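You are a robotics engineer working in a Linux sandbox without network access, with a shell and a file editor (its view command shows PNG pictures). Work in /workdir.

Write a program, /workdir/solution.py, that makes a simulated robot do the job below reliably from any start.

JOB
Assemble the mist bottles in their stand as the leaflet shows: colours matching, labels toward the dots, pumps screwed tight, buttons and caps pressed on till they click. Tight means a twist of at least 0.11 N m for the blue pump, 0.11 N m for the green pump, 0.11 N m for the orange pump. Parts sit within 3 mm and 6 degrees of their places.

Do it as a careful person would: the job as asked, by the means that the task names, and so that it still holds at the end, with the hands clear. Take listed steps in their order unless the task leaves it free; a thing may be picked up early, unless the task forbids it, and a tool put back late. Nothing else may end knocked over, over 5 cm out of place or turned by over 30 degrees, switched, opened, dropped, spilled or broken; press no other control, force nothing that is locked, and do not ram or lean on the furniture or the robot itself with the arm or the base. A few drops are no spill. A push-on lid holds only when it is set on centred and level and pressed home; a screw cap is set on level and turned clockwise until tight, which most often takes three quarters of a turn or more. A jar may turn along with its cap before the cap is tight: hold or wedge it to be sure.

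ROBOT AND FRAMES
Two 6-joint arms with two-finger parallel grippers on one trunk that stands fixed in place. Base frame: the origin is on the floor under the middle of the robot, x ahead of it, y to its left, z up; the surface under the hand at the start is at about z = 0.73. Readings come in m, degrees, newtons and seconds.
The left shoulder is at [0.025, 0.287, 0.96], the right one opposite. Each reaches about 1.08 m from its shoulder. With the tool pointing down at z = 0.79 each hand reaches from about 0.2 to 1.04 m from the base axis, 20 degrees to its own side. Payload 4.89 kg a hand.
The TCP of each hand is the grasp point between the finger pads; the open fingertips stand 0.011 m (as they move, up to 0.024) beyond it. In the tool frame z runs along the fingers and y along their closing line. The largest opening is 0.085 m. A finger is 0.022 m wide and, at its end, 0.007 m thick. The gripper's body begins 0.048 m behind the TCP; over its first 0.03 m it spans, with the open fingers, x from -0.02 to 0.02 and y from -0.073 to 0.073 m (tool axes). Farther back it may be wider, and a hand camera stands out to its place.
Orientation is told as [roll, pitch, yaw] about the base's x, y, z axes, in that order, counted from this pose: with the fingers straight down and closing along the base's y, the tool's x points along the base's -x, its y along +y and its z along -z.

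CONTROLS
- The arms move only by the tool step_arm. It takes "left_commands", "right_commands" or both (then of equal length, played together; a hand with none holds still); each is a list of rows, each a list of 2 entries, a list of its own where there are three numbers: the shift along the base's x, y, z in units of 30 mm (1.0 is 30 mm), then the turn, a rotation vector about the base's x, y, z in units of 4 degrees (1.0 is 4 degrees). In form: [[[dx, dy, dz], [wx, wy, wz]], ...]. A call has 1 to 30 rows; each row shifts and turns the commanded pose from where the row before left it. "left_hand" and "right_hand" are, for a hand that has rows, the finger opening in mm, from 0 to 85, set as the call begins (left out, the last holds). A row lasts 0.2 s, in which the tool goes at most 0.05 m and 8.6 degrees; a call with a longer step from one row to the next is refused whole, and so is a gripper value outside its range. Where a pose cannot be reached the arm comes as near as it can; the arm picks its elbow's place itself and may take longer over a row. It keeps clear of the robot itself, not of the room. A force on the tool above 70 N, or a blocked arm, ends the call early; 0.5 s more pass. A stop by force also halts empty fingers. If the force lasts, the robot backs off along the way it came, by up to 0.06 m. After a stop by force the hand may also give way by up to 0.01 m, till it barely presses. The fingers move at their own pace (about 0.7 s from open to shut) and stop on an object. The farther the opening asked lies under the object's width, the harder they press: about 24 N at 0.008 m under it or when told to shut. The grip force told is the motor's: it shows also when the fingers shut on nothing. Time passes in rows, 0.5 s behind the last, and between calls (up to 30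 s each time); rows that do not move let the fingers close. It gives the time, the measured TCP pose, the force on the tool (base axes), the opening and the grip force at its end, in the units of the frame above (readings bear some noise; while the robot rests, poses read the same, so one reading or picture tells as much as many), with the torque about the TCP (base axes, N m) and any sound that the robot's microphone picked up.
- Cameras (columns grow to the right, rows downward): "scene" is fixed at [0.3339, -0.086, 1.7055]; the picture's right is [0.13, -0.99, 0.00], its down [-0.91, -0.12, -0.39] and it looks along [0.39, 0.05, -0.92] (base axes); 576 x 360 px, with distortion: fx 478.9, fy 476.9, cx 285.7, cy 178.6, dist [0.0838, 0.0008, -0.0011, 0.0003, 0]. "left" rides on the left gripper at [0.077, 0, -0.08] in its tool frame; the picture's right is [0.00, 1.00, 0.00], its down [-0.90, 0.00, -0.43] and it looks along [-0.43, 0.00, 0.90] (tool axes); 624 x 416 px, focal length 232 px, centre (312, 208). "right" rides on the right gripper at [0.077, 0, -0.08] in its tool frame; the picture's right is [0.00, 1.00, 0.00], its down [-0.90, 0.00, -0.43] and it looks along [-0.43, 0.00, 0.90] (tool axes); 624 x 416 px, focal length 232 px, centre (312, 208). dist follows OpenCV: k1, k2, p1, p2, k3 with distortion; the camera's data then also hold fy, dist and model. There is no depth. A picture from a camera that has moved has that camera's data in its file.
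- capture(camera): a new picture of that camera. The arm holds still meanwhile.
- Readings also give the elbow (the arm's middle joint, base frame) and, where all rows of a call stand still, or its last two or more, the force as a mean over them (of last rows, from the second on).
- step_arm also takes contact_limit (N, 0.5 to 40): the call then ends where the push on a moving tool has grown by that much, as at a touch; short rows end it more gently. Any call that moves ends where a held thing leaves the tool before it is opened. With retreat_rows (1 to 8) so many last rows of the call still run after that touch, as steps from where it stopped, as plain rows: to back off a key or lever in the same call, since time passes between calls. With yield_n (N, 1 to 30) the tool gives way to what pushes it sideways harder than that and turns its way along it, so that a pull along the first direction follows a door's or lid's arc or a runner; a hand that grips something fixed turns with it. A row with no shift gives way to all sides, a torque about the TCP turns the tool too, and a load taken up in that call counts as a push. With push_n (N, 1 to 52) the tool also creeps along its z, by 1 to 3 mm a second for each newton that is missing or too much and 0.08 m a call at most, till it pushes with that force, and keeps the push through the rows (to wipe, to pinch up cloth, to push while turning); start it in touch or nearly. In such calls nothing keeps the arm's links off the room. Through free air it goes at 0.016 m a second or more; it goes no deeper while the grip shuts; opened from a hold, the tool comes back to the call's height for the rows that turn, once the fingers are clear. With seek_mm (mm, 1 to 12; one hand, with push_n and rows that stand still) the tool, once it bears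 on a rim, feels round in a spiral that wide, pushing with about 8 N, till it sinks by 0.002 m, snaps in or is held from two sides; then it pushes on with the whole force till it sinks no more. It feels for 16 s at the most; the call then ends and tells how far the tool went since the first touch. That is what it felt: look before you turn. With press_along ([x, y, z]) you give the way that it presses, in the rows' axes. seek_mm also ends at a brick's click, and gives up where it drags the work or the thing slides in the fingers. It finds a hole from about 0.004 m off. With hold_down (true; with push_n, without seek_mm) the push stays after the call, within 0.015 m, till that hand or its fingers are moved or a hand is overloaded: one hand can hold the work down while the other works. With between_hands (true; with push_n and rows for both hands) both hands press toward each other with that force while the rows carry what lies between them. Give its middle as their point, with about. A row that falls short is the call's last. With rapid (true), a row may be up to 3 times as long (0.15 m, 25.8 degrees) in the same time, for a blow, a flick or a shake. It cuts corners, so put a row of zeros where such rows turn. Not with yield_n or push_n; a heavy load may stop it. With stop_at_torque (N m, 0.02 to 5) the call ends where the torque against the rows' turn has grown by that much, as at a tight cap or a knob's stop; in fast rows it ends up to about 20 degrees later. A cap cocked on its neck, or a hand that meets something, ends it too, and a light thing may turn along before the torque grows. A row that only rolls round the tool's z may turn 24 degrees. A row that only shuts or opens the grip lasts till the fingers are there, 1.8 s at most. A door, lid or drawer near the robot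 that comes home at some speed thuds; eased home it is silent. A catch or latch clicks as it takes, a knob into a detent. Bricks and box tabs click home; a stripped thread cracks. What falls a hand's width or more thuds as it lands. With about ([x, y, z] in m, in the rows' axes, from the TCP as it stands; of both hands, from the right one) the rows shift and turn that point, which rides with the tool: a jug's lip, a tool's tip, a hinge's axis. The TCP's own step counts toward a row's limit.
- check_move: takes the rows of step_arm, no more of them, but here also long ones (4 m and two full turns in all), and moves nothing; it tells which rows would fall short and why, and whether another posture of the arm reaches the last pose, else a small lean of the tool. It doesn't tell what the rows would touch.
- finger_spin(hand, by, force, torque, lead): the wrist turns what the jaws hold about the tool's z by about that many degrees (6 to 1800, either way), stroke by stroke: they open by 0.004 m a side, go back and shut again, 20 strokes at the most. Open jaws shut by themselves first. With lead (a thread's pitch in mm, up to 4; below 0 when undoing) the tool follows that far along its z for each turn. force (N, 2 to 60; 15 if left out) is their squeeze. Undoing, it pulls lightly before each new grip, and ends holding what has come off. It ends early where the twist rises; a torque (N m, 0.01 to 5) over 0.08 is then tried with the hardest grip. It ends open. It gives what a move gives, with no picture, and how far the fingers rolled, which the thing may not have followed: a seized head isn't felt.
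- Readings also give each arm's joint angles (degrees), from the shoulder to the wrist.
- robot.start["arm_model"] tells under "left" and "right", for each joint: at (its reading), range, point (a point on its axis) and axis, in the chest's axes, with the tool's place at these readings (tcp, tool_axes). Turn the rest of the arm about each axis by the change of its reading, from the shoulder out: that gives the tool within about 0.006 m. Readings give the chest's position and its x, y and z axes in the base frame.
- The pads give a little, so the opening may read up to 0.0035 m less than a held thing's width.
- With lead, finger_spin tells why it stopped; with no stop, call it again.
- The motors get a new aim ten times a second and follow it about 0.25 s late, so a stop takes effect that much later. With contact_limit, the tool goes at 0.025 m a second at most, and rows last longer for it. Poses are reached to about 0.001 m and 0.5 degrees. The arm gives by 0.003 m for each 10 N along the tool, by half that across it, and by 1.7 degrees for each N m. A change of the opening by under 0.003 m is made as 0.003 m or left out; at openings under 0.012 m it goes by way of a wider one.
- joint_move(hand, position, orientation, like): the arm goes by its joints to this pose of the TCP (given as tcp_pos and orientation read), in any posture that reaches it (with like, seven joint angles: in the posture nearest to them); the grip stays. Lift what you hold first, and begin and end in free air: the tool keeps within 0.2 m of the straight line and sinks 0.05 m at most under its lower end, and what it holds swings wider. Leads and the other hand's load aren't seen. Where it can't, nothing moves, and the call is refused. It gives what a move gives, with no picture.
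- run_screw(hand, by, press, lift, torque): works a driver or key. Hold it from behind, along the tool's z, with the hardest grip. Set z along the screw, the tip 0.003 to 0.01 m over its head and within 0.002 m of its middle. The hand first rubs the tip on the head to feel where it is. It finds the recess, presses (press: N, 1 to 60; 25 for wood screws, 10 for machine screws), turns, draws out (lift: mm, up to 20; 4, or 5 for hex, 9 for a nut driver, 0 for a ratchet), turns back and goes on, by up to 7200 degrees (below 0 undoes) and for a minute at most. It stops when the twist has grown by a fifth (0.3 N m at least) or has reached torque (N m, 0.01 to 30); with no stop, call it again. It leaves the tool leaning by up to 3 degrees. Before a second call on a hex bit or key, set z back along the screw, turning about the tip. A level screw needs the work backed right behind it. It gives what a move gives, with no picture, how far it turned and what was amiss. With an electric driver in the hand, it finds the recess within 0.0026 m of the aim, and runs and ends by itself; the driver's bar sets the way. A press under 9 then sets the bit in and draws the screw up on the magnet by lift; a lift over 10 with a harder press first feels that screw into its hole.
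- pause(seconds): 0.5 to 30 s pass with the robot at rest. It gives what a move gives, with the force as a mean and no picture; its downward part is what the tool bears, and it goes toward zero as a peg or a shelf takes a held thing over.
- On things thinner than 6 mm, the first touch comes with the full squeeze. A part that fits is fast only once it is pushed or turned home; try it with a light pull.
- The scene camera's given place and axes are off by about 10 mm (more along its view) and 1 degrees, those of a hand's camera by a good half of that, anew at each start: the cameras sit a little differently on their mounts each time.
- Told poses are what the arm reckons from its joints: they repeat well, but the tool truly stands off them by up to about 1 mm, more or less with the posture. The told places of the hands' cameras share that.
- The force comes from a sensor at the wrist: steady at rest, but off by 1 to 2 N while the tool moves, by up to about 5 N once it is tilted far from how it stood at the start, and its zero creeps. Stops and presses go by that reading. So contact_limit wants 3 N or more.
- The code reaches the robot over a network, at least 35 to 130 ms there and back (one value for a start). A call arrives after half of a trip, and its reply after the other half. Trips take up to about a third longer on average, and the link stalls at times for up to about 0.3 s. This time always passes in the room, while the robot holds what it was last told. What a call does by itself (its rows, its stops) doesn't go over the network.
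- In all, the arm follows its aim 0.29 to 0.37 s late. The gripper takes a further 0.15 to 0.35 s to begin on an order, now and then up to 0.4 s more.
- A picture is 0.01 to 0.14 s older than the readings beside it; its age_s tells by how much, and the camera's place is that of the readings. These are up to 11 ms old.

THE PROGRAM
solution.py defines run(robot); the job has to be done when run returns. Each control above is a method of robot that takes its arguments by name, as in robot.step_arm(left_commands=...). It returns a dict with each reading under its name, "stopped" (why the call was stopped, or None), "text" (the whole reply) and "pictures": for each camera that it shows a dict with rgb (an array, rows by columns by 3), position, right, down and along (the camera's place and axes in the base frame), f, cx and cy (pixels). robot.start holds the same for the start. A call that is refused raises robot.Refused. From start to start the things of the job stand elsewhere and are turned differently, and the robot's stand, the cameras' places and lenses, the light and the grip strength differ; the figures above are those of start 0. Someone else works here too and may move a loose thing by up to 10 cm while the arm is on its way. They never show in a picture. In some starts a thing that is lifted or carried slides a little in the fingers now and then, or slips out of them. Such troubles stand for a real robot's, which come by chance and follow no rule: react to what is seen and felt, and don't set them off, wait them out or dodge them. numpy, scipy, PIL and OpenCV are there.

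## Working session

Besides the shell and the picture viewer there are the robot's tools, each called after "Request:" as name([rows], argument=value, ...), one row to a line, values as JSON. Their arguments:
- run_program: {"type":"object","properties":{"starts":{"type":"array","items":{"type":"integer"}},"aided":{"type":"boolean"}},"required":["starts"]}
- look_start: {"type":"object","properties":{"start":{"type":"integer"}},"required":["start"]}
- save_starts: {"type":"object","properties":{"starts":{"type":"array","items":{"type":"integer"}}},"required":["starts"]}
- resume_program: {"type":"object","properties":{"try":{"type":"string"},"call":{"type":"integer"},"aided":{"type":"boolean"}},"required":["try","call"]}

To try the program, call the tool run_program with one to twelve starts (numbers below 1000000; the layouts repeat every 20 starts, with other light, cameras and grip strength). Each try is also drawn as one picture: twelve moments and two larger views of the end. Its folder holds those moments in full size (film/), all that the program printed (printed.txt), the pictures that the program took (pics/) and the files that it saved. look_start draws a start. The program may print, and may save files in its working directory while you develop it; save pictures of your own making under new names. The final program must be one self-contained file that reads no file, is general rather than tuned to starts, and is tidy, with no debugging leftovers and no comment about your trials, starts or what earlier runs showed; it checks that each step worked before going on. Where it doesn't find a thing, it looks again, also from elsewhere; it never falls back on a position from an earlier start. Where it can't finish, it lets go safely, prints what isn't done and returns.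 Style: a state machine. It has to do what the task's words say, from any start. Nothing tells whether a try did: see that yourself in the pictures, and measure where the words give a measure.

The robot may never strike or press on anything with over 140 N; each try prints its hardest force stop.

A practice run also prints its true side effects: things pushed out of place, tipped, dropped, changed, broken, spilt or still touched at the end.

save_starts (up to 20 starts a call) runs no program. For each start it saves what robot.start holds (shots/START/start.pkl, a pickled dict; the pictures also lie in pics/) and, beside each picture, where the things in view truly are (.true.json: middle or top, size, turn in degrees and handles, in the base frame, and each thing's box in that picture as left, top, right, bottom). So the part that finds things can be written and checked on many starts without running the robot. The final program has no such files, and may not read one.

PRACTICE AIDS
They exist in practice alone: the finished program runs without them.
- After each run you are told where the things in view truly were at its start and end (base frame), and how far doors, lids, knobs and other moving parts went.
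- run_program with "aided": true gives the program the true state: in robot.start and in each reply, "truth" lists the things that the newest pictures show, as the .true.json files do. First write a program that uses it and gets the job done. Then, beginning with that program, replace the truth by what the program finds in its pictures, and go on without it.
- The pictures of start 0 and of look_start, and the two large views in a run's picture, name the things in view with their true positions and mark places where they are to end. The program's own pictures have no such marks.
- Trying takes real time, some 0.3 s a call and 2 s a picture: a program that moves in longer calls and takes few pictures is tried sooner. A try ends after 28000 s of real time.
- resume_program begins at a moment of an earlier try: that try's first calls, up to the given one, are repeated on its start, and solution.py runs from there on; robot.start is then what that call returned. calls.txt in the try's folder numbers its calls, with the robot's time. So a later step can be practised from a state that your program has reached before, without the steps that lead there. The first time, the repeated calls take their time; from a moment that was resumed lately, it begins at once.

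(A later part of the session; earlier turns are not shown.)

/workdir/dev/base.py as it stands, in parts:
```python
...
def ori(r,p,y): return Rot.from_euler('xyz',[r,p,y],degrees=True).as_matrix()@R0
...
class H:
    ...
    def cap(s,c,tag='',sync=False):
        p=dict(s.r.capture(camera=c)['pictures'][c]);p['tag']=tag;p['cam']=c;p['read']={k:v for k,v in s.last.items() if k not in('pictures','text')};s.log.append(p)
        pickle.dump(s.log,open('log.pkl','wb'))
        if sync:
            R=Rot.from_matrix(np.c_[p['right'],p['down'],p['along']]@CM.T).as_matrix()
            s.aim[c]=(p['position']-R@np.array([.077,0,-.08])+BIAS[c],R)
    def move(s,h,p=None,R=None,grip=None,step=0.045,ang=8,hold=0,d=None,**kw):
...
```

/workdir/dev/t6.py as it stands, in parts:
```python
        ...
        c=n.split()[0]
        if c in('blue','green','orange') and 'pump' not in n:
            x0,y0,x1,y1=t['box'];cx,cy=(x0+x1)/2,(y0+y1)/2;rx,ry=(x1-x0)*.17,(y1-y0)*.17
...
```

View /workdir/dev/m.png

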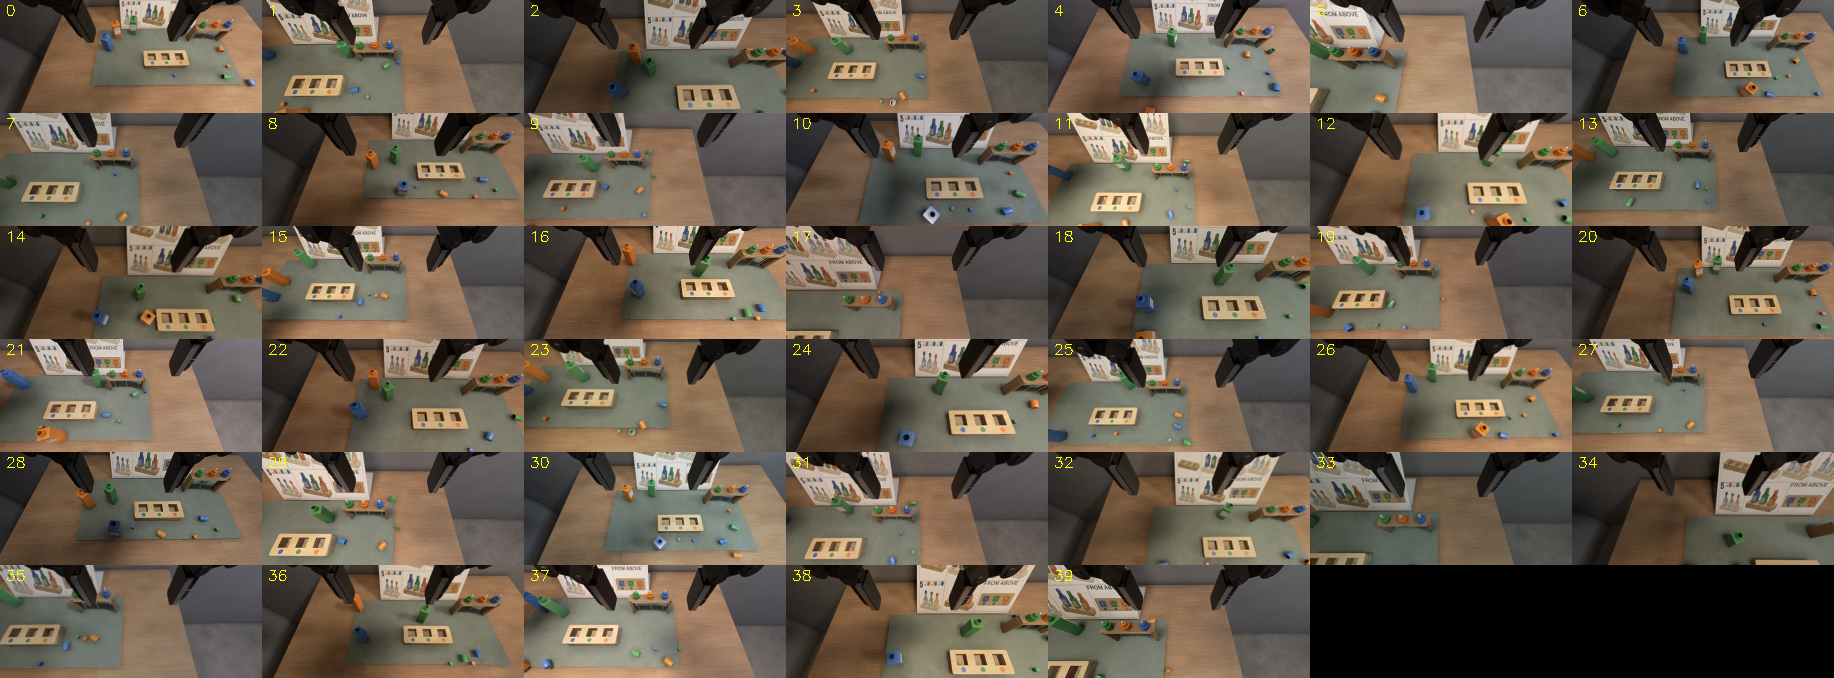

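```bash
cd /workdir && sed -i "s/and 'pump' not in n:/and 'pump' not in n and 'box' in t:/" dev/t6.py && python3 dev/t6.py
```

```text
[ 0.9088835  1.         0.7860714 84.887566 ] [  0.9913665    1.           0.86180645 112.19437   ] [  1.0949063    1.           0.95079684 147.22784   ]
```

View /workdir/dev/m.png

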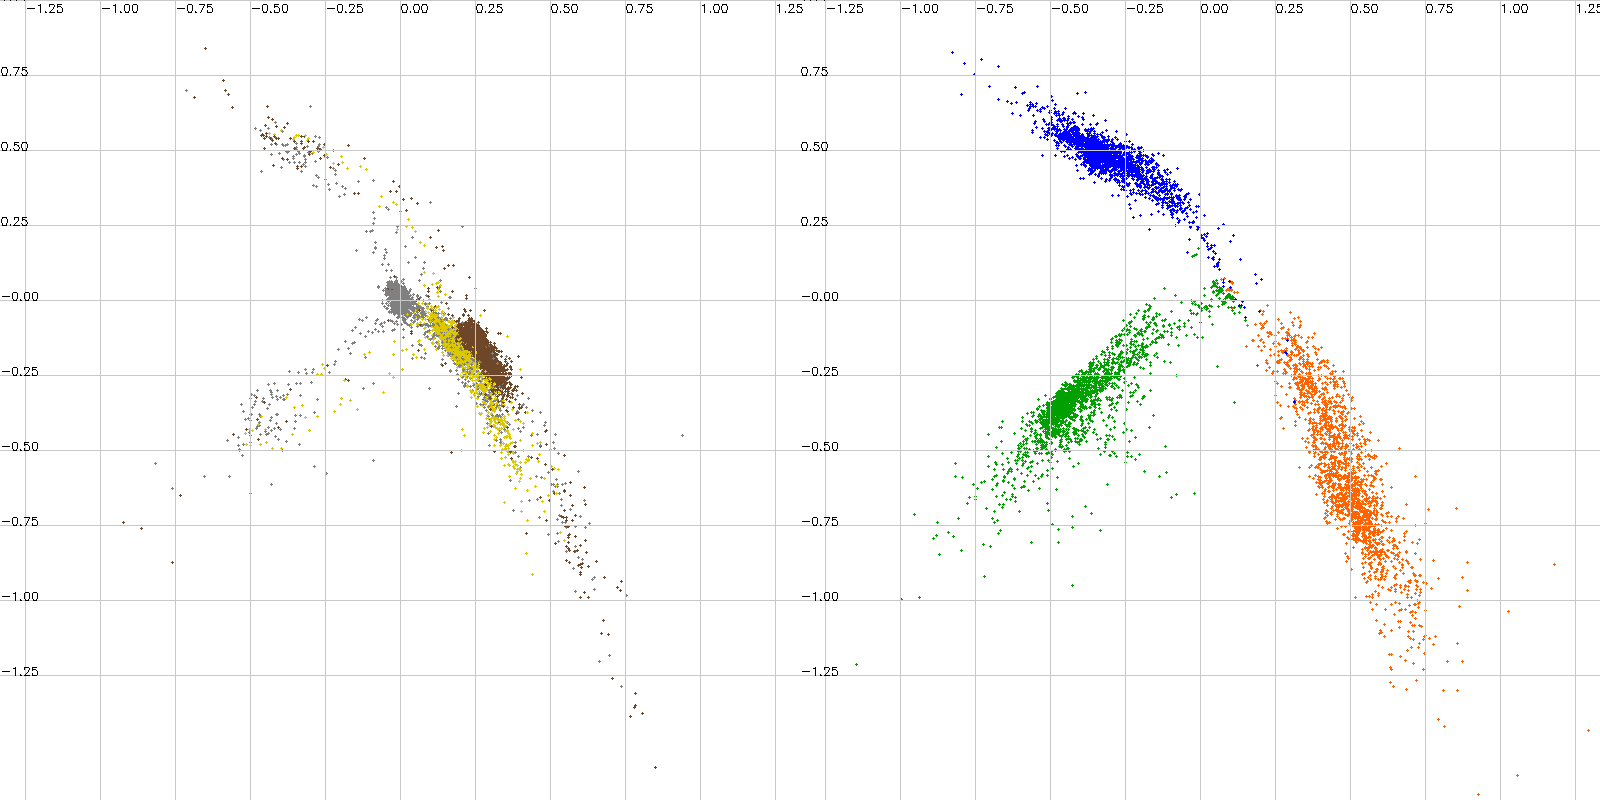

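```bash
cd /workdir && cat dev/base.py - > solution.py <<'E'
def run(robot):
    h=H(robot);L,Rr='left','right'
    def brief(tag):
        l=h.last;print(tag,l['time'],l[Rr+'_tcp_pos'],l[Rr+'_contact_force'],l[Rr+'_torque'][2],l.get('heard'),(l['stopped'] or '')[:110],{k:v for k,v in l.items() if 'seek' in k or 'felt' in k or 'rolled' in k})
    h.move(Rr,d=[0,0,.07]);h.move(Rr,[.873,-.325,.93],ori(0,0,0),grip=30,hold=2);h.cap(Rr,'s',True)
    h.move(Rr,[.8725,-.325,.93],ori(0,0,0));h.move(Rr,[.8725,-.325,.7703],hold=1);h.move(Rr,grip=6);h.cap(Rr,'button')
    h.move(Rr,d=[0,0,.15]);h.move(Rr,[.6744,0,.92],hold=2);h.cap(Rr,'over',True)
    for o in ([.001,0],[-.001,0],[.002,0],[-.002,0],[0,.002],[0,-.002],[0,.003]):
        h.move(Rr,[.6744+o[0],o[1],.911],ori(0,0,0),hold=1);h.move(Rr,d=[0,0,-.02],contact_limit=3,step=.002);brief('off %s'%o);h.move(Rr,d=[0,0,.012])
    h.move(Rr,[.6744,0,.911],hold=2);h.cap(Rr,'over',True);h.move(Rr,[.6744,0,.911])
    h.move(Rr,d=[0,0,-.02],contact_limit=3,step=.002);brief('touch')
    for i in range(12):
        h.move(Rr,d=[0,0,-.001],hold=0);brief('push')
    h.move(Rr,d=[0,0,.012]);brief('up');h.move(Rr,d=[0,0,.002]);brief('up')
    h.move(Rr,grip=38);h.cap(Rr,'done',True)
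    print([(t['name'],t['centre'],t['yaw']) for t in robot.capture(camera='scene')['truth'] if 'green' in t['name']])
    h.move(Rr,[.6744,0,.8703],ori(0,0,0))
    for t in (.2,.25,.3,.4,.5,.7,1.0):
        h.last=robot.finger_spin(hand=Rr,by=60,torque=t,lead=3);brief('spin %s'%t)
        print([(t['centre'][2],t['yaw']) for t in robot.capture(camera='scene')['truth'] if t['name'] in('green pump','green mist bottle','bottle stand')])
        if h.last.get('heard'):break
E
```

```text
(no output)
```

Request:
resume_program(try="runs/007_start0", call=47, aided=true)

```text
start 0: the program ran to its end; ended at 312 s after 67 calls; force stops 0; side effects: bottle stand is still touched; picture: runs/010_start0/film.png
truly, at the start (base frame, m): blue mist bottle middle [0.744, 0.267, 0.795], turned 159.0 degrees; green mist bottle middle [0.85, 0.142, 0.795], turned -95.0 degrees; orange mist bottle middle [0.826, 0.228, 0.795], turned -68.0 degrees; blue pump middle [0.8, -0.28, 0.807], turned -90.0 degrees; blue spray button middle [0.595, -0.036, 0.749], turned 77.0 degrees; blue dust cap middle [0.56, -0.362, 0.741], turned -92.0 degrees; green pump middle [0.8, -0.17, 0.807], turned -90.0 degrees; green spray button middle [0.873, -0.325, 0.749], turned -97.0 degrees; green dust cap middle [0.585, -0.255, 0.753], turned 88.0 degrees; orange pump middle [0.8, -0.225, 0.807], turned -90.0 degrees; orange spray button middle [0.635, -0.288, 0.749], turned -135.0 degrees; orange dust cap middle [0.728, -0.289, 0.753], turned 173.0 degrees; bottle stand middle [0.669, 0.0, 0.76], turned -90.0 degrees; mist bottle board middle [0.715, 0.0, 0.78], turned -90.0 degrees
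truly, at the end (base frame, m): blue mist bottle middle [0.744, 0.267, 0.795], turned 159.0 degrees; green mist bottle middle [0.675, 0.0, 0.803], turned -92.0 degrees; orange mist bottle middle [0.826, 0.228, 0.795], turned -68.0 degrees; blue pump middle [0.8, -0.28, 0.807], turned -90.0 degrees; blue spray button middle [0.595, -0.036, 0.749], turned 77.0 degrees; green pump middle [0.675, 0.0, 0.82], turned -92.0 degrees; green spray button middle [0.675, 0.0, 0.877], turned -99.0 degrees; green dust cap middle [0.583, -0.255, 0.753], turned 176.0 degrees; orange pump middle [0.8, -0.225, 0.807], turned -90.0 degrees; orange dust cap middle [0.728, -0.287, 0.753], turned 83.0 degrees; bottle stand middle [0.669, -0.001, 0.76], turned -90.0 degrees; mist bottle board middle [0.715, 0.0, 0.78], turned -90.0 degrees; mist bottle leaflet middle [0.983, 0.0, 0.863], turned -90.0 degrees
ded pose now l {}
touch 190.4 [0.6738, -0.0003, 0.9042] [0.5, 0.1, -0.1] -0.02 None stopped in row 6 (right hand): the force on the tool changed by as much as was asked; the commanded pose now l {}
push 191.3 [0.6746, -0.0002, 0.9032] [0.1, 0.0, -0.1] -0.02 None  {}
push 192.3 [0.6746, -0.0004, 0.9026] [0.3, -0.1, 0.3] -0.02 None  {}
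push 193.2 [0.6743, -0.0003, 0.9019] [-0.2, 0.5, 0.0] -0.02 None  {}
push 194.2 [0.674, -0.0004, 0.9008] [0.1, 0.0, -0.2] -0.02 None  {}
push 195.1 [0.6745, -0.0009, 0.9005] [0.3, 0.0, 2.0] 0.0 None  {}
push 196.1 [0.6742, -0.0008, 0.9003] [-0.2, 0.4, 3.8] -0.01 None  {}
push 197.0 [0.6748, -0.0004, 0.9003] [-0.3, -0.2, 5.9] -0.02 None  {}
push 198.0 [0.6747, -0.0001, 0.8992] [-0.7, -0.6, 6.4] 0.01 snap  {}
push 198.9 [0.6745, -0.0001, 0.8992] [-0.9, -0.8, 8.1] 0.0 None  {}
push 199.9 [0.6745, -0.0001, 0.8992] [-1.0, -1.1, 10.2] 0.0 None  {}
push 200.8 [0.6745, -0.0001, 0.8992] [-1.4, -1.4, 12.2] 0.0 None  {}
push 201.8 [0.6746, -0.0001, 0.8992] [-1.4, -1.6, 14.1] 0.0 None  {}
up 202.7 [0.6743, -0.0005, 0.9043] [0.0, -0.6, -1.0] 0.01 None  {}
up 203.7 [0.6742, -0.0002, 0.9066] [0.2, 0.6, -0.5] -0.02 None  {}
[('green mist bottle', [0.675, -0.001, 0.803], -90.0), ('green pump', [0.675, -0.001, 0.82], -90.0), ('green spray button', [0.675, -0.001, 0.877], -98.0), ('green dust cap', [0.583, -0.255, 0.753], 176.0)]
spin 0.2 219.5 [0.6744, -0.0004, 0.8704] [0.2, -0.2, 0.1] -0.01 None the twist at the wrist rose to the torque asked for {'fingers rolled': 9.0}
[(0.803, -89.0), (0.82, -88.0), (0.76, -90.0)]
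spin 0.25 233.2 [0.6732, -0.0004, 0.8707] [0.4, 0.2, -0.1] 0.0 None the twist at the wrist rose to the torque asked for {'fingers rolled': 9.0}
[(0.803, -88.0), (0.82, -88.0), (0.76, -90.0)]
spin 0.3 249.5 [0.673, -0.0002, 0.8708] [0.6, -0.2, 0.5] -0.01 None the twist at the wrist rose to the torque asked for {'fingers rolled': 46.0}
[(0.803, -89.0), (0.82, -88.0), (0.76, -90.0)]
spin 0.4 265.3 [0.6735, -0.0004, 0.8712] [0.0, 0.3, 0.2] 0.0 None  {'fingers rolled': 60.0}
[(0.803, -92.0), (0.82, -92.0), (0.76, -90.0)]
spin 0.5 281.1 [0.6737, -0.0002, 0.8704] [0.1, -0.3, 0.3] -0.04 None  {'fingers rolled': 60.0}
[(0.803, -92.0), (0.82, -92.0), (0.76, -90.0)]
spin 0.7 296.6 [0.6728, 0.0005, 0.8705] [0.5, -0.3, 0.4] -0.02 None  {'fingers rolled': 60.0}
[(0.803, -92.0), (0.82, -92.0), (0.76, -90.0)]
spin 1.0 311.5 [0.6729, 0.001, 0.8707] [0.4, 0.0, -0.1] -0.01 None  {'fingers rolled': 60.0}
[(0.803, -92.0), (0.82, -92.0), (0.76, -90.0)]
```

```bash
cd /workdir; cat runs/009*/printed.txt | cut -c1-130 | head -22
```

```text
cat: 'runs/009*/printed.txt': No such file or directory
```

```bash
cd /workdir; ls; head -12 runs/010*/printed.txt; ls dev; cat dev/base.py; cat dev/t2.py
```

```text
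dev
pics
runs
shots
solution.py
start0
off [0.001, 0] 162.2 [0.6748, 0.0003, 0.9051] [0.1, 0.4, 0.4] 0.01 None stopped in row 6 (right hand): the force on the tool changed by as much as was asked; the commanded pose now l {}
off [-0.001, 0] 166.5 [0.6729, 0.0, 0.9006] [0.3, 0.2, 0.8] 0.0 None stopped in row 8 (right hand): the force on the tool changed by as much as was asked; the commanded pose now l {}
off [0.002, 0] 170.2 [0.6757, -0.0003, 0.9063] [0.4, -0.2, 0.5] 0.0 None stopped in row 5 (right hand): the force on the tool changed by as much as was asked; the commanded pose now l {}
off [-0.002, 0] 174.0 [0.6718, 0.0003, 0.905] [-0.1, 0.3, 0.2] -0.01 None stopped in row 6 (right hand): the force on the tool changed by as much as was asked; the commanded pose now l {}
off [0, 0.002] 177.8 [0.6737, 0.002, 0.906] [-0.2, -0.3, 0.4] 0.0 None stopped in row 5 (right hand): the force on the tool changed by as much as was asked; the commanded pose now l {}
off [0, -0.002] 181.5 [0.6741, -0.0016, 0.9053] [0.3, -0.1, 0.4] 0.0 None stopped in row 5 (right hand): the force on the tool changed by as much as was asked; the commanded pose now l {}
off [0, 0.003] 185.3 [0.6745, 0.0026, 0.9063] [-0.3, -0.3, -0.1] 0.0 None stopped in row 5 (right hand): the force on the tool changed by as much as was asked; the commanded pose now l {}
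touch 190.4 [0.6738, -0.0003, 0.9042] [0.5, 0.1, -0.1] -0.02 None stopped in row 6 (right hand): the force on the tool changed by as much as was asked; the commanded pose now l {}
push 191.3 [0.6746, -0.0002, 0.9032] [0.1, 0.0, -0.1] -0.02 None  {}
push 192.3 [0.6746, -0.0004, 0.9026] [0.3, -0.1, 0.3] -0.02 None  {}
push 193.2 [0.6743, -0.0003, 0.9019] [-0.2, 0.5, 0.0] -0.02 None  {}
push 194.2 [0.674, -0.0004, 0.9008] [0.1, 0.0, -0.2] -0.02 None  {}
all.txt
base.py
lg.py
list.py
m.png
m2.png
mont.py
sheet.py
sheet_left0.png
sheet_left1.png
sheet_left2.png
sheet_right0.png
sheet_right1.png
sheet_right2.png
sheet_scene0.png
sheet_scene1.png
sheet_scene2.png
t1.py
t2.py
t3.py
t4.py
t5.py
t6.py
import numpy as np, cv2, json, pickle
from scipy.spatial.transform import Rotation as Rot
np.set_printoptions(suppress=True,precision=4,linewidth=150)
R0=np.diag([-1.,1,-1])
def ori(r,p,y): return Rot.from_euler('xyz',[r,p,y],degrees=True).as_matrix()@R0
_a=np.arcsin(.43)
CM=np.array([[0,1,0],[-np.cos(_a),0,-np.sin(_a)],[-np.sin(_a),0,np.cos(_a)]]).T
BIAS={'right':np.array([.58,-.36,.51])*1e-3,'left':np.array([-.54,.39,.05])*1e-3}
class H:
    def __init__(s,robot):
        s.r=robot; s.last=robot.start; s.log=[]
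        if 'left_tcp_pos' not in s.last: s.last=robot.pause(seconds=.5)
        s.aim={h:s.pose(h) for h in('left','right')}
    def pose(s,h): return np.array(s.last[h+'_tcp_pos']),ori(*s.last[h+'_orientation'])
    def cap(s,c,tag='',sync=False):
        p=dict(s.r.capture(camera=c)['pictures'][c]);p['tag']=tag;p['cam']=c;p['read']={k:v for k,v in s.last.items() if k not in('pictures','text')};s.log.append(p)
        pickle.dump(s.log,open('log.pkl','wb'))
        if sync:
            R=Rot.from_matrix(np.c_[p['right'],p['down'],p['along']]@CM.T).as_matrix()
            s.aim[c]=(p['position']-R@np.array([.077,0,-.08])+BIAS[c],R)
    def move(s,h,p=None,R=None,grip=None,step=0.045,ang=8,hold=0,d=None,**kw):
        p0,Rc=s.aim[h]
        if R is None: R=Rc
        if p is None: p=p0+(0 if d is None else np.array(d))
        d=np.array(p)-p0; w=Rot.from_matrix(R@Rc.T).as_rotvec(degrees=True)
        n=int(max(1,np.ceil(np.linalg.norm(d)/step),np.ceil(np.linalg.norm(w)/ang)))
        rows=[[(d/n/0.03).tolist(),(w/n/4).tolist()]]*n+[[[0,0,0],[0,0,0]]]*hold
        s.aim[h]=(np.array(p,float),R)
        while rows:
            a={h+'_commands':rows[:30]}; rows=rows[30:]
            if grip is not None: a[h+'_hand']=grip
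            s.last=s.r.step_arm(**a,**kw)
            if s.last['stopped']:
                q=s.pose(h)[0];s.aim[h]=(p0+d*((q-p0)@d)/(d@d+1e-12),R);break
        if 'push_n' in kw: s.aim[h]=s.pose(h)
        return s.last
    def show(s,h,tag=''):
        l=s.last
        extra={k:v for k,v in l.items() if not k.startswith(('left_','right_','chest')) and k not in('text','time','truth','pictures','stopped') and 'joints allow' not in k}
        print(tag,'t',l['time'],l[h+'_tcp_pos'],l[h+'_orientation'],'F',l[h+'_contact_force'],'T',l[h+'_torque'],'op',l[h+'_opening'],l[h+'_grasp_force'],'stop',l['stopped'] and l['stopped'][:150],extra or '')
import pickle,cv2,numpy as np,sys
sys.path.insert(0,'dev')
from base import *
from scipy.optimize import least_squares
from scipy.ndimage import map_coordinates
L=pickle.load(open('runs/004_start0/log.pkl','rb'))
# nominal mount
M=[];
for p in L:
    r=p['read'];c=p['cam']
    R=ori(*r[c+'_orientation']);t=np.array(r[c+'_tcp_pos'])
    M.append(np.r_[R.T@(p['position']-t),R.T@p['along']])
print(np.mean(M,0),np.std(M,0))
def model(g):
    hx,hy,pw,px,pitch,dx,dr=g
    P=[];T=[]
    def line(a,b,n):
        a=np.array(a);b=np.array(b)
        for s in np.linspace(0,1,n): P.append(a+(b-a)*s);T.append((b-a)/np.linalg.norm(b-a))
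    for s in(-1,1):
        line([s*hx,-.085,0],[s*hx,.085,0],20); line([-.027,s*hy,0],[.027,s*hy,0],10)
    for k in(-1,0,1):
        for s in(-1,1):
            line([px+s*pw,k*pitch-.014,0],[px+s*pw,k*pitch+.014,0],7); line([px-.014,k*pitch+s*pw,0],[px+.014,k*pitch+s*pw,0],7)
        for a in np.arange(16)*np.pi/8:
            P.append([dx+dr*np.cos(a),k*pitch+dr*np.sin(a),0]);T.append([-np.sin(a),np.cos(a),0])
    return np.array(P),np.array(T)
def proj(p,x,P):
    R=np.c_[p['right'],p['down'],p['along']]; u,_,v=np.linalg.svd(R);R=u@v
    t=p['position']+R@x[:3]; R=R@Rot.from_rotvec(x[3:6]).as_matrix()
    q=(P-t)@R; n=q[:,:2]/q[:,2:]
    n=n*(1+x[9]*(n**2).sum(1,keepdims=True))
    return n*p['f']*(1+x[6])+[p['cx']+x[7]-.5,p['cy']+x[8]-.5]
def world(x):
    P,T=model(x[14:21]);R=Rot.from_rotvec([0,0,x[13]]).as_matrix()
    return P@R.T+x[10:13],T@R.T
for hand in('right','left'):
  V=[p for p in L if p['tag']=='cal' and p['cam']==hand]
  for p in V: p['f32']=cv2.GaussianBlur(np.sqrt(p['rgb'].astype(np.float32)),(0,0),.7)
  x=np.r_[np.zeros(10),.669,0,.778,0,.038,.098,.019,.006,.06,-.024,.0075]
  for stage,(rng,free) in enumerate([(14,range(6))]*3+[(6,range(6))]*2+[(4,[*range(6),*range(10,21)])]*2+[(2,[*range(6),*range(10,21)])]*2+[(2,range(21))]*2):
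    free=list(free)
    P,T=world(x);obs=[]
    for p in V:
        u=proj(p,x,P);d=proj(p,x,P+T*1e-4)-u;n=np.c_[d[:,1],-d[:,0]];n/=np.linalg.norm(n,axis=1,keepdims=True)
        s=np.arange(-rng-1,rng+1.01,.25);pts=u[:,None]+s[None,:,None]*n[:,None]
        prof=np.stack([map_coordinates(p['f32'][...,c],[pts[...,1],pts[...,0]],order=3,mode='nearest') for c in range(3)],-1)
        g=np.linalg.norm(prof[:,4:]-prof[:,:-4],axis=-1);ss=s[2:-2];k=g.argmax(1).clip(1,len(ss)-2);i=np.arange(len(k))
        a,b,c=g[i,k-1],g[i,k],g[i,k+1];o=ss[k]+.25*np.clip(.5*(a-c)/(a-2*b+c-1e-9),-1,1)
        ok=(b>.25)&(u[:,0]>5)&(u[:,0]<618)&(u[:,1]>5)&(u[:,1]<255)
        obs.append((u+o[:,None]*n,n,ok))
    def res(z,sep=False):
        y=x.copy();y[free]=z;P,_=world(y)
        r=[(((proj(p,y,P)-o)*n).sum(1))[ok] for p,(o,n,ok) in zip(V,obs)]
        return r if sep else np.concatenate(r)
    s=least_squares(res,x[free],loss='cauchy',f_scale=rng/8,x_scale=np.array([1e-3]*6+[1e-3,1,1,1e-3]+[1e-3]*11)[free]);x[free]=s.x
    if stage in(4,8,10):
        print(hand,stage,'mount',np.round(x[:3]*1e3,2),np.round(np.degrees(x[3:6]),2),'intr',np.round(x[6:10],4),'stand',np.round(x[10:14]*1e3,2),np.round(x[14:]*1e3,2))
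        print('   ',[round(float(np.median(np.abs(r))),2) for r in res(s.x,True)])
  np.set_printoptions(suppress=True,precision=2,linewidth=150)
  a=np.arcsin(.43);C=np.array([[0,1,0],[-np.cos(a),0,-np.sin(a)],[-np.sin(a),0,np.cos(a)]]).T
  E=[]
  for p,(o,n,ok) in zip(V,obs):
    P,_=world(x)
    s=least_squares(lambda z:(((proj(p,x,P-z*1e-3)-o)*n).sum(1))[ok],np.zeros(3),loss='cauchy',f_scale=.25)
    Rc=np.c_[p['right'],p['down'],p['along']]@C.T
    tc=p['position']-Rc@np.array([.077,0,-.08])
    E.append(np.r_[s.x,(np.array(p['read'][hand+'_tcp_pos'])-tc)*1e3])
  E=np.array(E);print(E[:,:3].std(0),(E[:,:3]-E[:,3:]).std(0),E[:,3:].mean(0),E[:,3:].std(0))
```

```bash
cd /workdir; cat dev/list.py; python dev/list.py $(seq 0 19) | head -250
```

```text
import pickle, numpy as np, cv2, json,sys
for s in map(int,sys.argv[1:]):
    T={}
    for cam in ['scene','left','right']:
        for t in json.load(open(f'shots/{s}/pics/000_{cam}.true.json'))['things']: T[t['name']]=t
    b=T['mist bottle board']['centre']
    print(s,'board',b[:2],T['mist bottle board']['yaw'],'stand',np.round(np.array(T['bottle stand']['centre'])-b,3)[:2],T['bottle stand']['yaw'], [ (c,np.round(np.array(T[c+' pump']['centre'])-b,3)[:2].tolist()) for c in ['blue','green','orange'] if c+' pump' in T], [n for n in T if not any(k in n for k in ['mist bottle','pump','button','cap','stand'])])
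    for k in ['mist bottle','spray button','dust cap']:
        o='   '+k[-6:]
        for c in ['blue','green','orange']:
            t=T.get(c+' '+k)
            if t is None: o+='   MISSING   '; continue
            o+=' | %.3f %.3f %.3f y%4d t%3d'%(t['centre'][0]-b[0],t['centre'][1]-b[1],t['centre'][2],t['yaw'],t['tilt'])
        print(o)
0 board [0.715, 0.0] -90.0 stand [-0.046  0.   ] -90.0 [('blue', [0.085, -0.28]), ('green', [0.085, -0.17]), ('orange', [0.085, -0.225])] []
   bottle | 0.029 0.267 0.795 y 159 t  0 | 0.135 0.142 0.795 y -95 t  0 | 0.111 0.228 0.795 y -68 t  0
   button | -0.120 -0.036 0.749 y  77 t  0 | 0.158 -0.325 0.749 y -97 t  0 | -0.080 -0.288 0.749 y-135 t  0
   st cap | -0.155 -0.362 0.741 y -92 t 90 | -0.130 -0.255 0.753 y  88 t 90 | 0.013 -0.289 0.753 y 173 t 90
1 board [0.615, 0.0] -90.0 stand [-0.046  0.   ] -90.0 [('blue', [0.085, -0.28]), ('green', [0.085, -0.17]), ('orange', [0.085, -0.225])] []
   bottle | 0.096 0.275 0.795 y 116 t  0 | 0.101 -0.094 0.795 y-163 t  0 | -0.147 0.026 0.795 y -73 t  0
   button | 0.057 -0.315 0.749 y -32 t  0 | -0.087 -0.196 0.749 y 111 t  0 | -0.110 0.114 0.749 y -39 t  0
   st cap | -0.061 -0.142 0.753 y -97 t 90 | 0.042 -0.264 0.753 y 143 t 90 | -0.211 -0.075 0.741 y   1 t 90
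2 board [0.615, -0.05] -90.0 stand [-0.046  0.   ] -90.0 [('blue', [0.085, -0.28]), ('green', [0.085, -0.17]), ('orange', [0.085, -0.225])] []
   bottle | -0.024 0.292 0.795 y 121 t  0 | 0.056 0.191 0.795 y 125 t  0 | 0.112 0.249 0.795 y  92 t  0
   button | -0.152 -0.101 0.749 y 176 t  0 | -0.190 -0.281 0.737 y-169 t 90 | 0.123 -0.275 0.749 y 131 t  0
   st cap | -0.107 -0.183 0.753 y-123 t 90 | -0.037 -0.326 0.753 y 160 t 90 | 0.147 -0.241 0.753 y-176 t 90
3 board [0.665, 0.05] -90.0 stand [-0.046  0.   ] -90.0 [('blue', [0.085, -0.28]), ('green', [0.085, -0.17]), ('orange', [0.085, -0.225])] []
   bottle | -0.001 0.308 0.795 y-133 t  0 | 0.072 0.073 0.795 y  38 t  0 | 0.073 0.264 0.795 y 137 t  0
   button | 0.151 -0.281 0.749 y  46 t  0 | -0.173 -0.135 0.737 y -43 t  0 | -0.129 0.162 0.749 y -70 t  0
   st cap | -0.066 -0.305 0.753 y 161 t 90 | -0.178 -0.188 0.744 y-168 t180 | -0.152 -0.225 0.753 y 120 t 90
4 board [0.665, 0.05] -90.0 stand [-0.046  0.   ] -90.0 [('blue', [0.085, -0.28]), ('green', [0.085, -0.17]), ('orange', [0.085, -0.225])] []
   bottle | -0.099 0.229 0.795 y 167 t  0 | 0.090 0.115 0.795 y -21 t  0 | -0.253 0.194 0.747 y  83 t 90
   button | -0.067 -0.303 0.749 y 171 t  0 | -0.040 -0.137 0.749 y -67 t  0 | -0.150 -0.165 0.749 y -71 t  0
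   st cap | -0.126 -0.305 0.753 y-112 t 90 | 0.046 -0.360 0.744 y-101 t180 | 0.024 -0.235 0.753 y-105 t 90
5 board [0.665, 0.05] -90.0 stand [-0.046  0.   ] -90.0 [('blue', [0.085, -0.28]), ('green', [0.085, -0.17]), ('orange', [0.085, -0.225])] []
   bottle | -0.131 0.217 0.795 y 116 t  0 | 0.131 -0.024 0.795 y 127 t  0 | -0.091 0.397 0.747 y  91 t 90
   button | -0.126 0.083 0.749 y  28 t  0 | -0.145 -0.249 0.749 y -34 t  0 | -0.118 -0.016 0.749 y -81 t  0
   st cap | -0.089 -0.282 0.753 y 154 t 90 | -0.156 -0.322 0.753 y 152 t 90 | -0.036 -0.285 0.753 y 164 t 90
6 board [0.665, -0.05] -90.0 stand [-0.046  0.   ] -90.0 [('blue', [0.085, -0.28]), ('green', [0.085, -0.17]), ('orange', [0.085, -0.225])] []
   bottle | 0.067 0.297 0.795 y 178 t  0 | 0.129 0.200 0.795 y  84 t  0 | -0.141 0.029 0.795 y-136 t  0
   button | -0.152 -0.292 0.749 y  77 t  0 | -0.082 -0.136 0.749 y  57 t  0 | -0.072 -0.197 0.749 y-130 t  0
   st cap | -0.155 -0.080 0.753 y-113 t 90 | 0.125 -0.358 0.744 y -84 t180 | 0.006 -0.258 0.753 y 128 t 90
7 board [0.665, 0.05] -90.0 stand [-0.046  0.   ] -90.0 [('blue', [0.085, -0.28]), ('green', [0.085, -0.17]), ('orange', [0.085, -0.225])] []
   bottle | -0.138 0.260 0.795 y  -4 t  0 | -0.006 0.211 0.795 y  46 t  0 | -0.100 0.323 0.795 y 152 t  0
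   button | 0.042 -0.227 0.749 y 124 t  0 | -0.131 0.027 0.749 y 153 t  0 | -0.153 -0.150 0.749 y  12 t  0
   st cap | 0.131 -0.271 0.753 y 114 t 90 | 0.128 -0.230 0.753 y -79 t 90 | -0.132 -0.271 0.753 y -48 t 90
8 board [0.715, -0.05] -90.0 stand [-0.046  0.   ] -90.0 [('blue', [0.085, -0.28]), ('green', [0.085, -0.17]), ('orange', [0.085, -0.225])] []
   bottle | -0.135 0.167 0.795 y -96 t  0 | 0.018 0.195 0.795 y  56 t  0 | -0.008 0.293 0.795 y 142 t  0
   button | -0.112 0.105 0.749 y  80 t  0 | -0.126 -0.231 0.749 y  50 t  0 | -0.155 -0.133 0.749 y 119 t  0
   st cap | -0.079 -0.188 0.753 y-102 t 90 | 0.136 -0.272 0.753 y -84 t 90 | -0.143 -0.003 0.753 y  58 t 90
9 board [0.665, 0.05] -90.0 stand [-0.046  0.   ] -90.0 [('blue', [0.085, -0.28]), ('green', [0.085, -0.17]), ('orange', [0.085, -0.225])] []
   bottle | -0.009 0.291 0.795 y-103 t  0 | 0.066 -0.054 0.795 y-169 t  0 | -0.237 0.130 0.747 y 101 t 90
   button | -0.150 -0.312 0.749 y  39 t  0 | 0.027 -0.351 0.737 y 147 t180 | -0.123 0.020 0.749 y 143 t  0
   st cap | -0.030 -0.130 0.753 y 165 t 90 | 0.175 -0.326 0.746 y  21 t 62 | -0.047 -0.287 0.753 y-130 t 90
10 board [0.665, 0.0] -90.0 stand [-0.046  0.   ] -90.0 [('blue', [0.085, -0.28]), ('green', [0.085, -0.17]), ('orange', [0.085, -0.225])] []
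   bottle | -0.139 0.094 0.795 y  46 t  0 | 0.131 0.126 0.795 y 176 t  0 | 0.102 0.242 0.795 y -19 t  0
   button | -0.119 -0.058 0.749 y  41 t  0 | -0.115 0.007 0.749 y  39 t  0 | 0.025 -0.260 0.749 y 138 t  0
   st cap | -0.125 -0.179 0.753 y -79 t 90 | -0.062 -0.251 0.753 y-120 t 90 | -0.179 -0.229 0.741 y 177 t 90
11 board [0.615, 0.0] -90.0 stand [-0.046  0.   ] -90.0 [('blue', [0.085, -0.28]), ('green', [0.085, -0.17]), ('orange', [0.085, -0.225])] []
   bottle | 0.079 0.303 0.795 y-103 t  0 | 0.131 0.015 0.795 y -86 t  0 | -0.150 0.069 0.795 y-155 t  0
   button | 0.016 -0.249 0.749 y-106 t  0 | -0.061 -0.302 0.749 y 178 t  0 | 0.130 -0.249 0.749 y-173 t  0
   st cap | -0.094 -0.224 0.753 y  13 t 90 | 0.180 -0.298 0.741 y  -4 t 90 | -0.129 -0.044 0.753 y  30 t 90
12 board [0.615, -0.05] -90.0 stand [-0.046  0.   ] -90.0 [('blue', [0.085, -0.28]), ('green', [0.085, -0.17]), ('orange', [0.085, -0.225])] []
   bottle | -0.120 0.247 0.795 y -84 t  0 | 0.102 -0.011 0.795 y-120 t  0 | -0.140 0.025 0.795 y 114 t  0
   button | 0.131 -0.242 0.749 y  41 t  0 | -0.133 -0.098 0.749 y  59 t  0 | -0.108 0.086 0.749 y 125 t  0
   st cap | -0.077 -0.249 0.753 y 114 t 90 | -0.133 -0.236 0.753 y  65 t 90 | -0.110 -0.313 0.753 y  50 t 90
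13 board [0.615, -0.1] -90.0 stand [-0.046  0.   ] -90.0 [('blue', [0.085, -0.28]), ('green', [0.085, -0.17]), ('orange', [0.085, -0.225])] []
   bottle | -0.156 0.281 0.795 y  22 t  0 | 0.109 0.181 0.795 y 157 t  0 | 0.081 0.281 0.795 y 110 t  0
   button | -0.128 -0.292 0.749 y-117 t  0 | -0.073 -0.286 0.749 y 127 t  0 | -0.048 0.124 0.749 y -41 t  0
   st cap | -0.060 -0.248 0.753 y   0 t 90 | -0.130 0.016 0.753 y 165 t 90 | 0.131 -0.251 0.753 y 127 t 90
14 board [0.615, 0.0] -90.0 stand [-0.046  0.   ] -90.0 [('blue', [0.085, -0.28]), ('green', [0.085, -0.17]), ('orange', [0.085, -0.225])] []
   bottle | -0.047 0.294 0.795 y -18 t  0 | 0.053 0.159 0.795 y  21 t  0 | -0.047 0.139 0.795 y  53 t  0
   button | -0.124 0.100 0.749 y-109 t  0 | -0.046 -0.127 0.749 y-144 t  0 | -0.142 -0.171 0.749 y  87 t  0
   st cap | -0.115 -0.098 0.753 y-142 t 90 | 0.044 -0.254 0.753 y -11 t 90 | -0.018 -0.372 0.741 y -75 t 90
15 board [0.715, -0.05] -90.0 stand [-0.046  0.   ] -90.0 [('blue', [0.085, -0.28]), ('green', [0.085, -0.17]), ('orange', [0.085, -0.225])] []
   bottle | -0.067 0.266 0.795 y -84 t  0 | 0.122 0.165 0.795 y  55 t  0 | 0.013 0.253 0.795 y 111 t  0
   button | -0.148 -0.048 0.749 y 161 t  0 | -0.048 -0.160 0.749 y  85 t  0 | -0.057 -0.192 0.749 y 100 t  0
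   st cap | -0.086 -0.126 0.753 y 177 t 90 | -0.305 -0.007 0.741 y 169 t 90 | -0.058 -0.229 0.753 y-122 t 90
16 board [0.665, -0.05] -90.0 stand [-0.046  0.   ] -90.0 [('blue', [0.085, -0.28]), ('green', [0.085, -0.17]), ('orange', [0.085, -0.225])] []
   bottle | -0.060 0.265 0.795 y-126 t  0 | 0.041 0.012 0.795 y  72 t  0 | 0.102 0.313 0.795 y 158 t  0
   button | 0.148 -0.358 0.739 y  72 t135 | -0.159 -0.085 0.749 y -58 t  0 | -0.157 -0.171 0.749 y-175 t  0
   st cap | -0.118 -0.202 0.753 y-176 t 90 | -0.138 -0.140 0.753 y 177 t 90 | 0.126 -0.265 0.753 y -44 t 90
17 board [0.615, 0.0] -90.0 stand [-0.046  0.   ] -90.0 [('blue', [0.085, -0.28]), ('green', [0.085, -0.17]), ('orange', [0.085, -0.225])] []
   bottle | 0.094 0.273 0.795 y  67 t  0 | 0.066 0.179 0.795 y 147 t  0 | -0.159 0.234 0.795 y -35 t  0
   button | -0.097 -0.245 0.749 y  91 t  0 | -0.095 -0.339 0.737 y  33 t  0 | 0.149 -0.229 0.749 y -72 t  0
   st cap | -0.154 0.144 0.753 y 137 t 90 | -0.115 -0.171 0.753 y 157 t 90 | -0.143 -0.290 0.753 y 140 t 90
18 board [0.615, 0.0] -90.0 stand [-0.046  0.   ] -90.0 [('blue', [0.085, -0.28]), ('green', [0.085, -0.17]), ('orange', [0.085, -0.225])] []
   bottle | -0.041 0.278 0.795 y   9 t  0 | 0.068 0.014 0.795 y  -2 t  0 | -0.137 0.261 0.795 y   9 t  0
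   button | -0.138 -0.074 0.749 y-122 t  0 | -0.071 -0.200 0.749 y-125 t  0 | -0.125 -0.350 0.737 y-177 t 90
   st cap | 0.141 -0.225 0.753 y 140 t 90 | 0.045 -0.313 0.753 y 149 t 90 | -0.060 -0.317 0.753 y 174 t 90
19 board [0.665, 0.1] -90.0 stand [-0.046  0.   ] -90.0 [('blue', [0.085, -0.28]), ('green', [0.085, -0.17]), ('orange', [0.085, -0.225])] []
   bottle | -0.047 0.408 0.747 y  59 t 90 | 0.112 0.022 0.795 y 151 t  0 | -0.096 0.137 0.795 y 167 t  0
   button | -0.156 -0.194 0.749 y-122 t  0 | -0.147 -0.084 0.749 y-123 t  0 | -0.036 -0.348 0.737 y  -2 t 90
   st cap | -0.153 0.023 0.753 y 158 t 90 | -0.063 -0.125 0.753 y -48 t 90 | 0.146 -0.273 0.753 y-180 t 90
```

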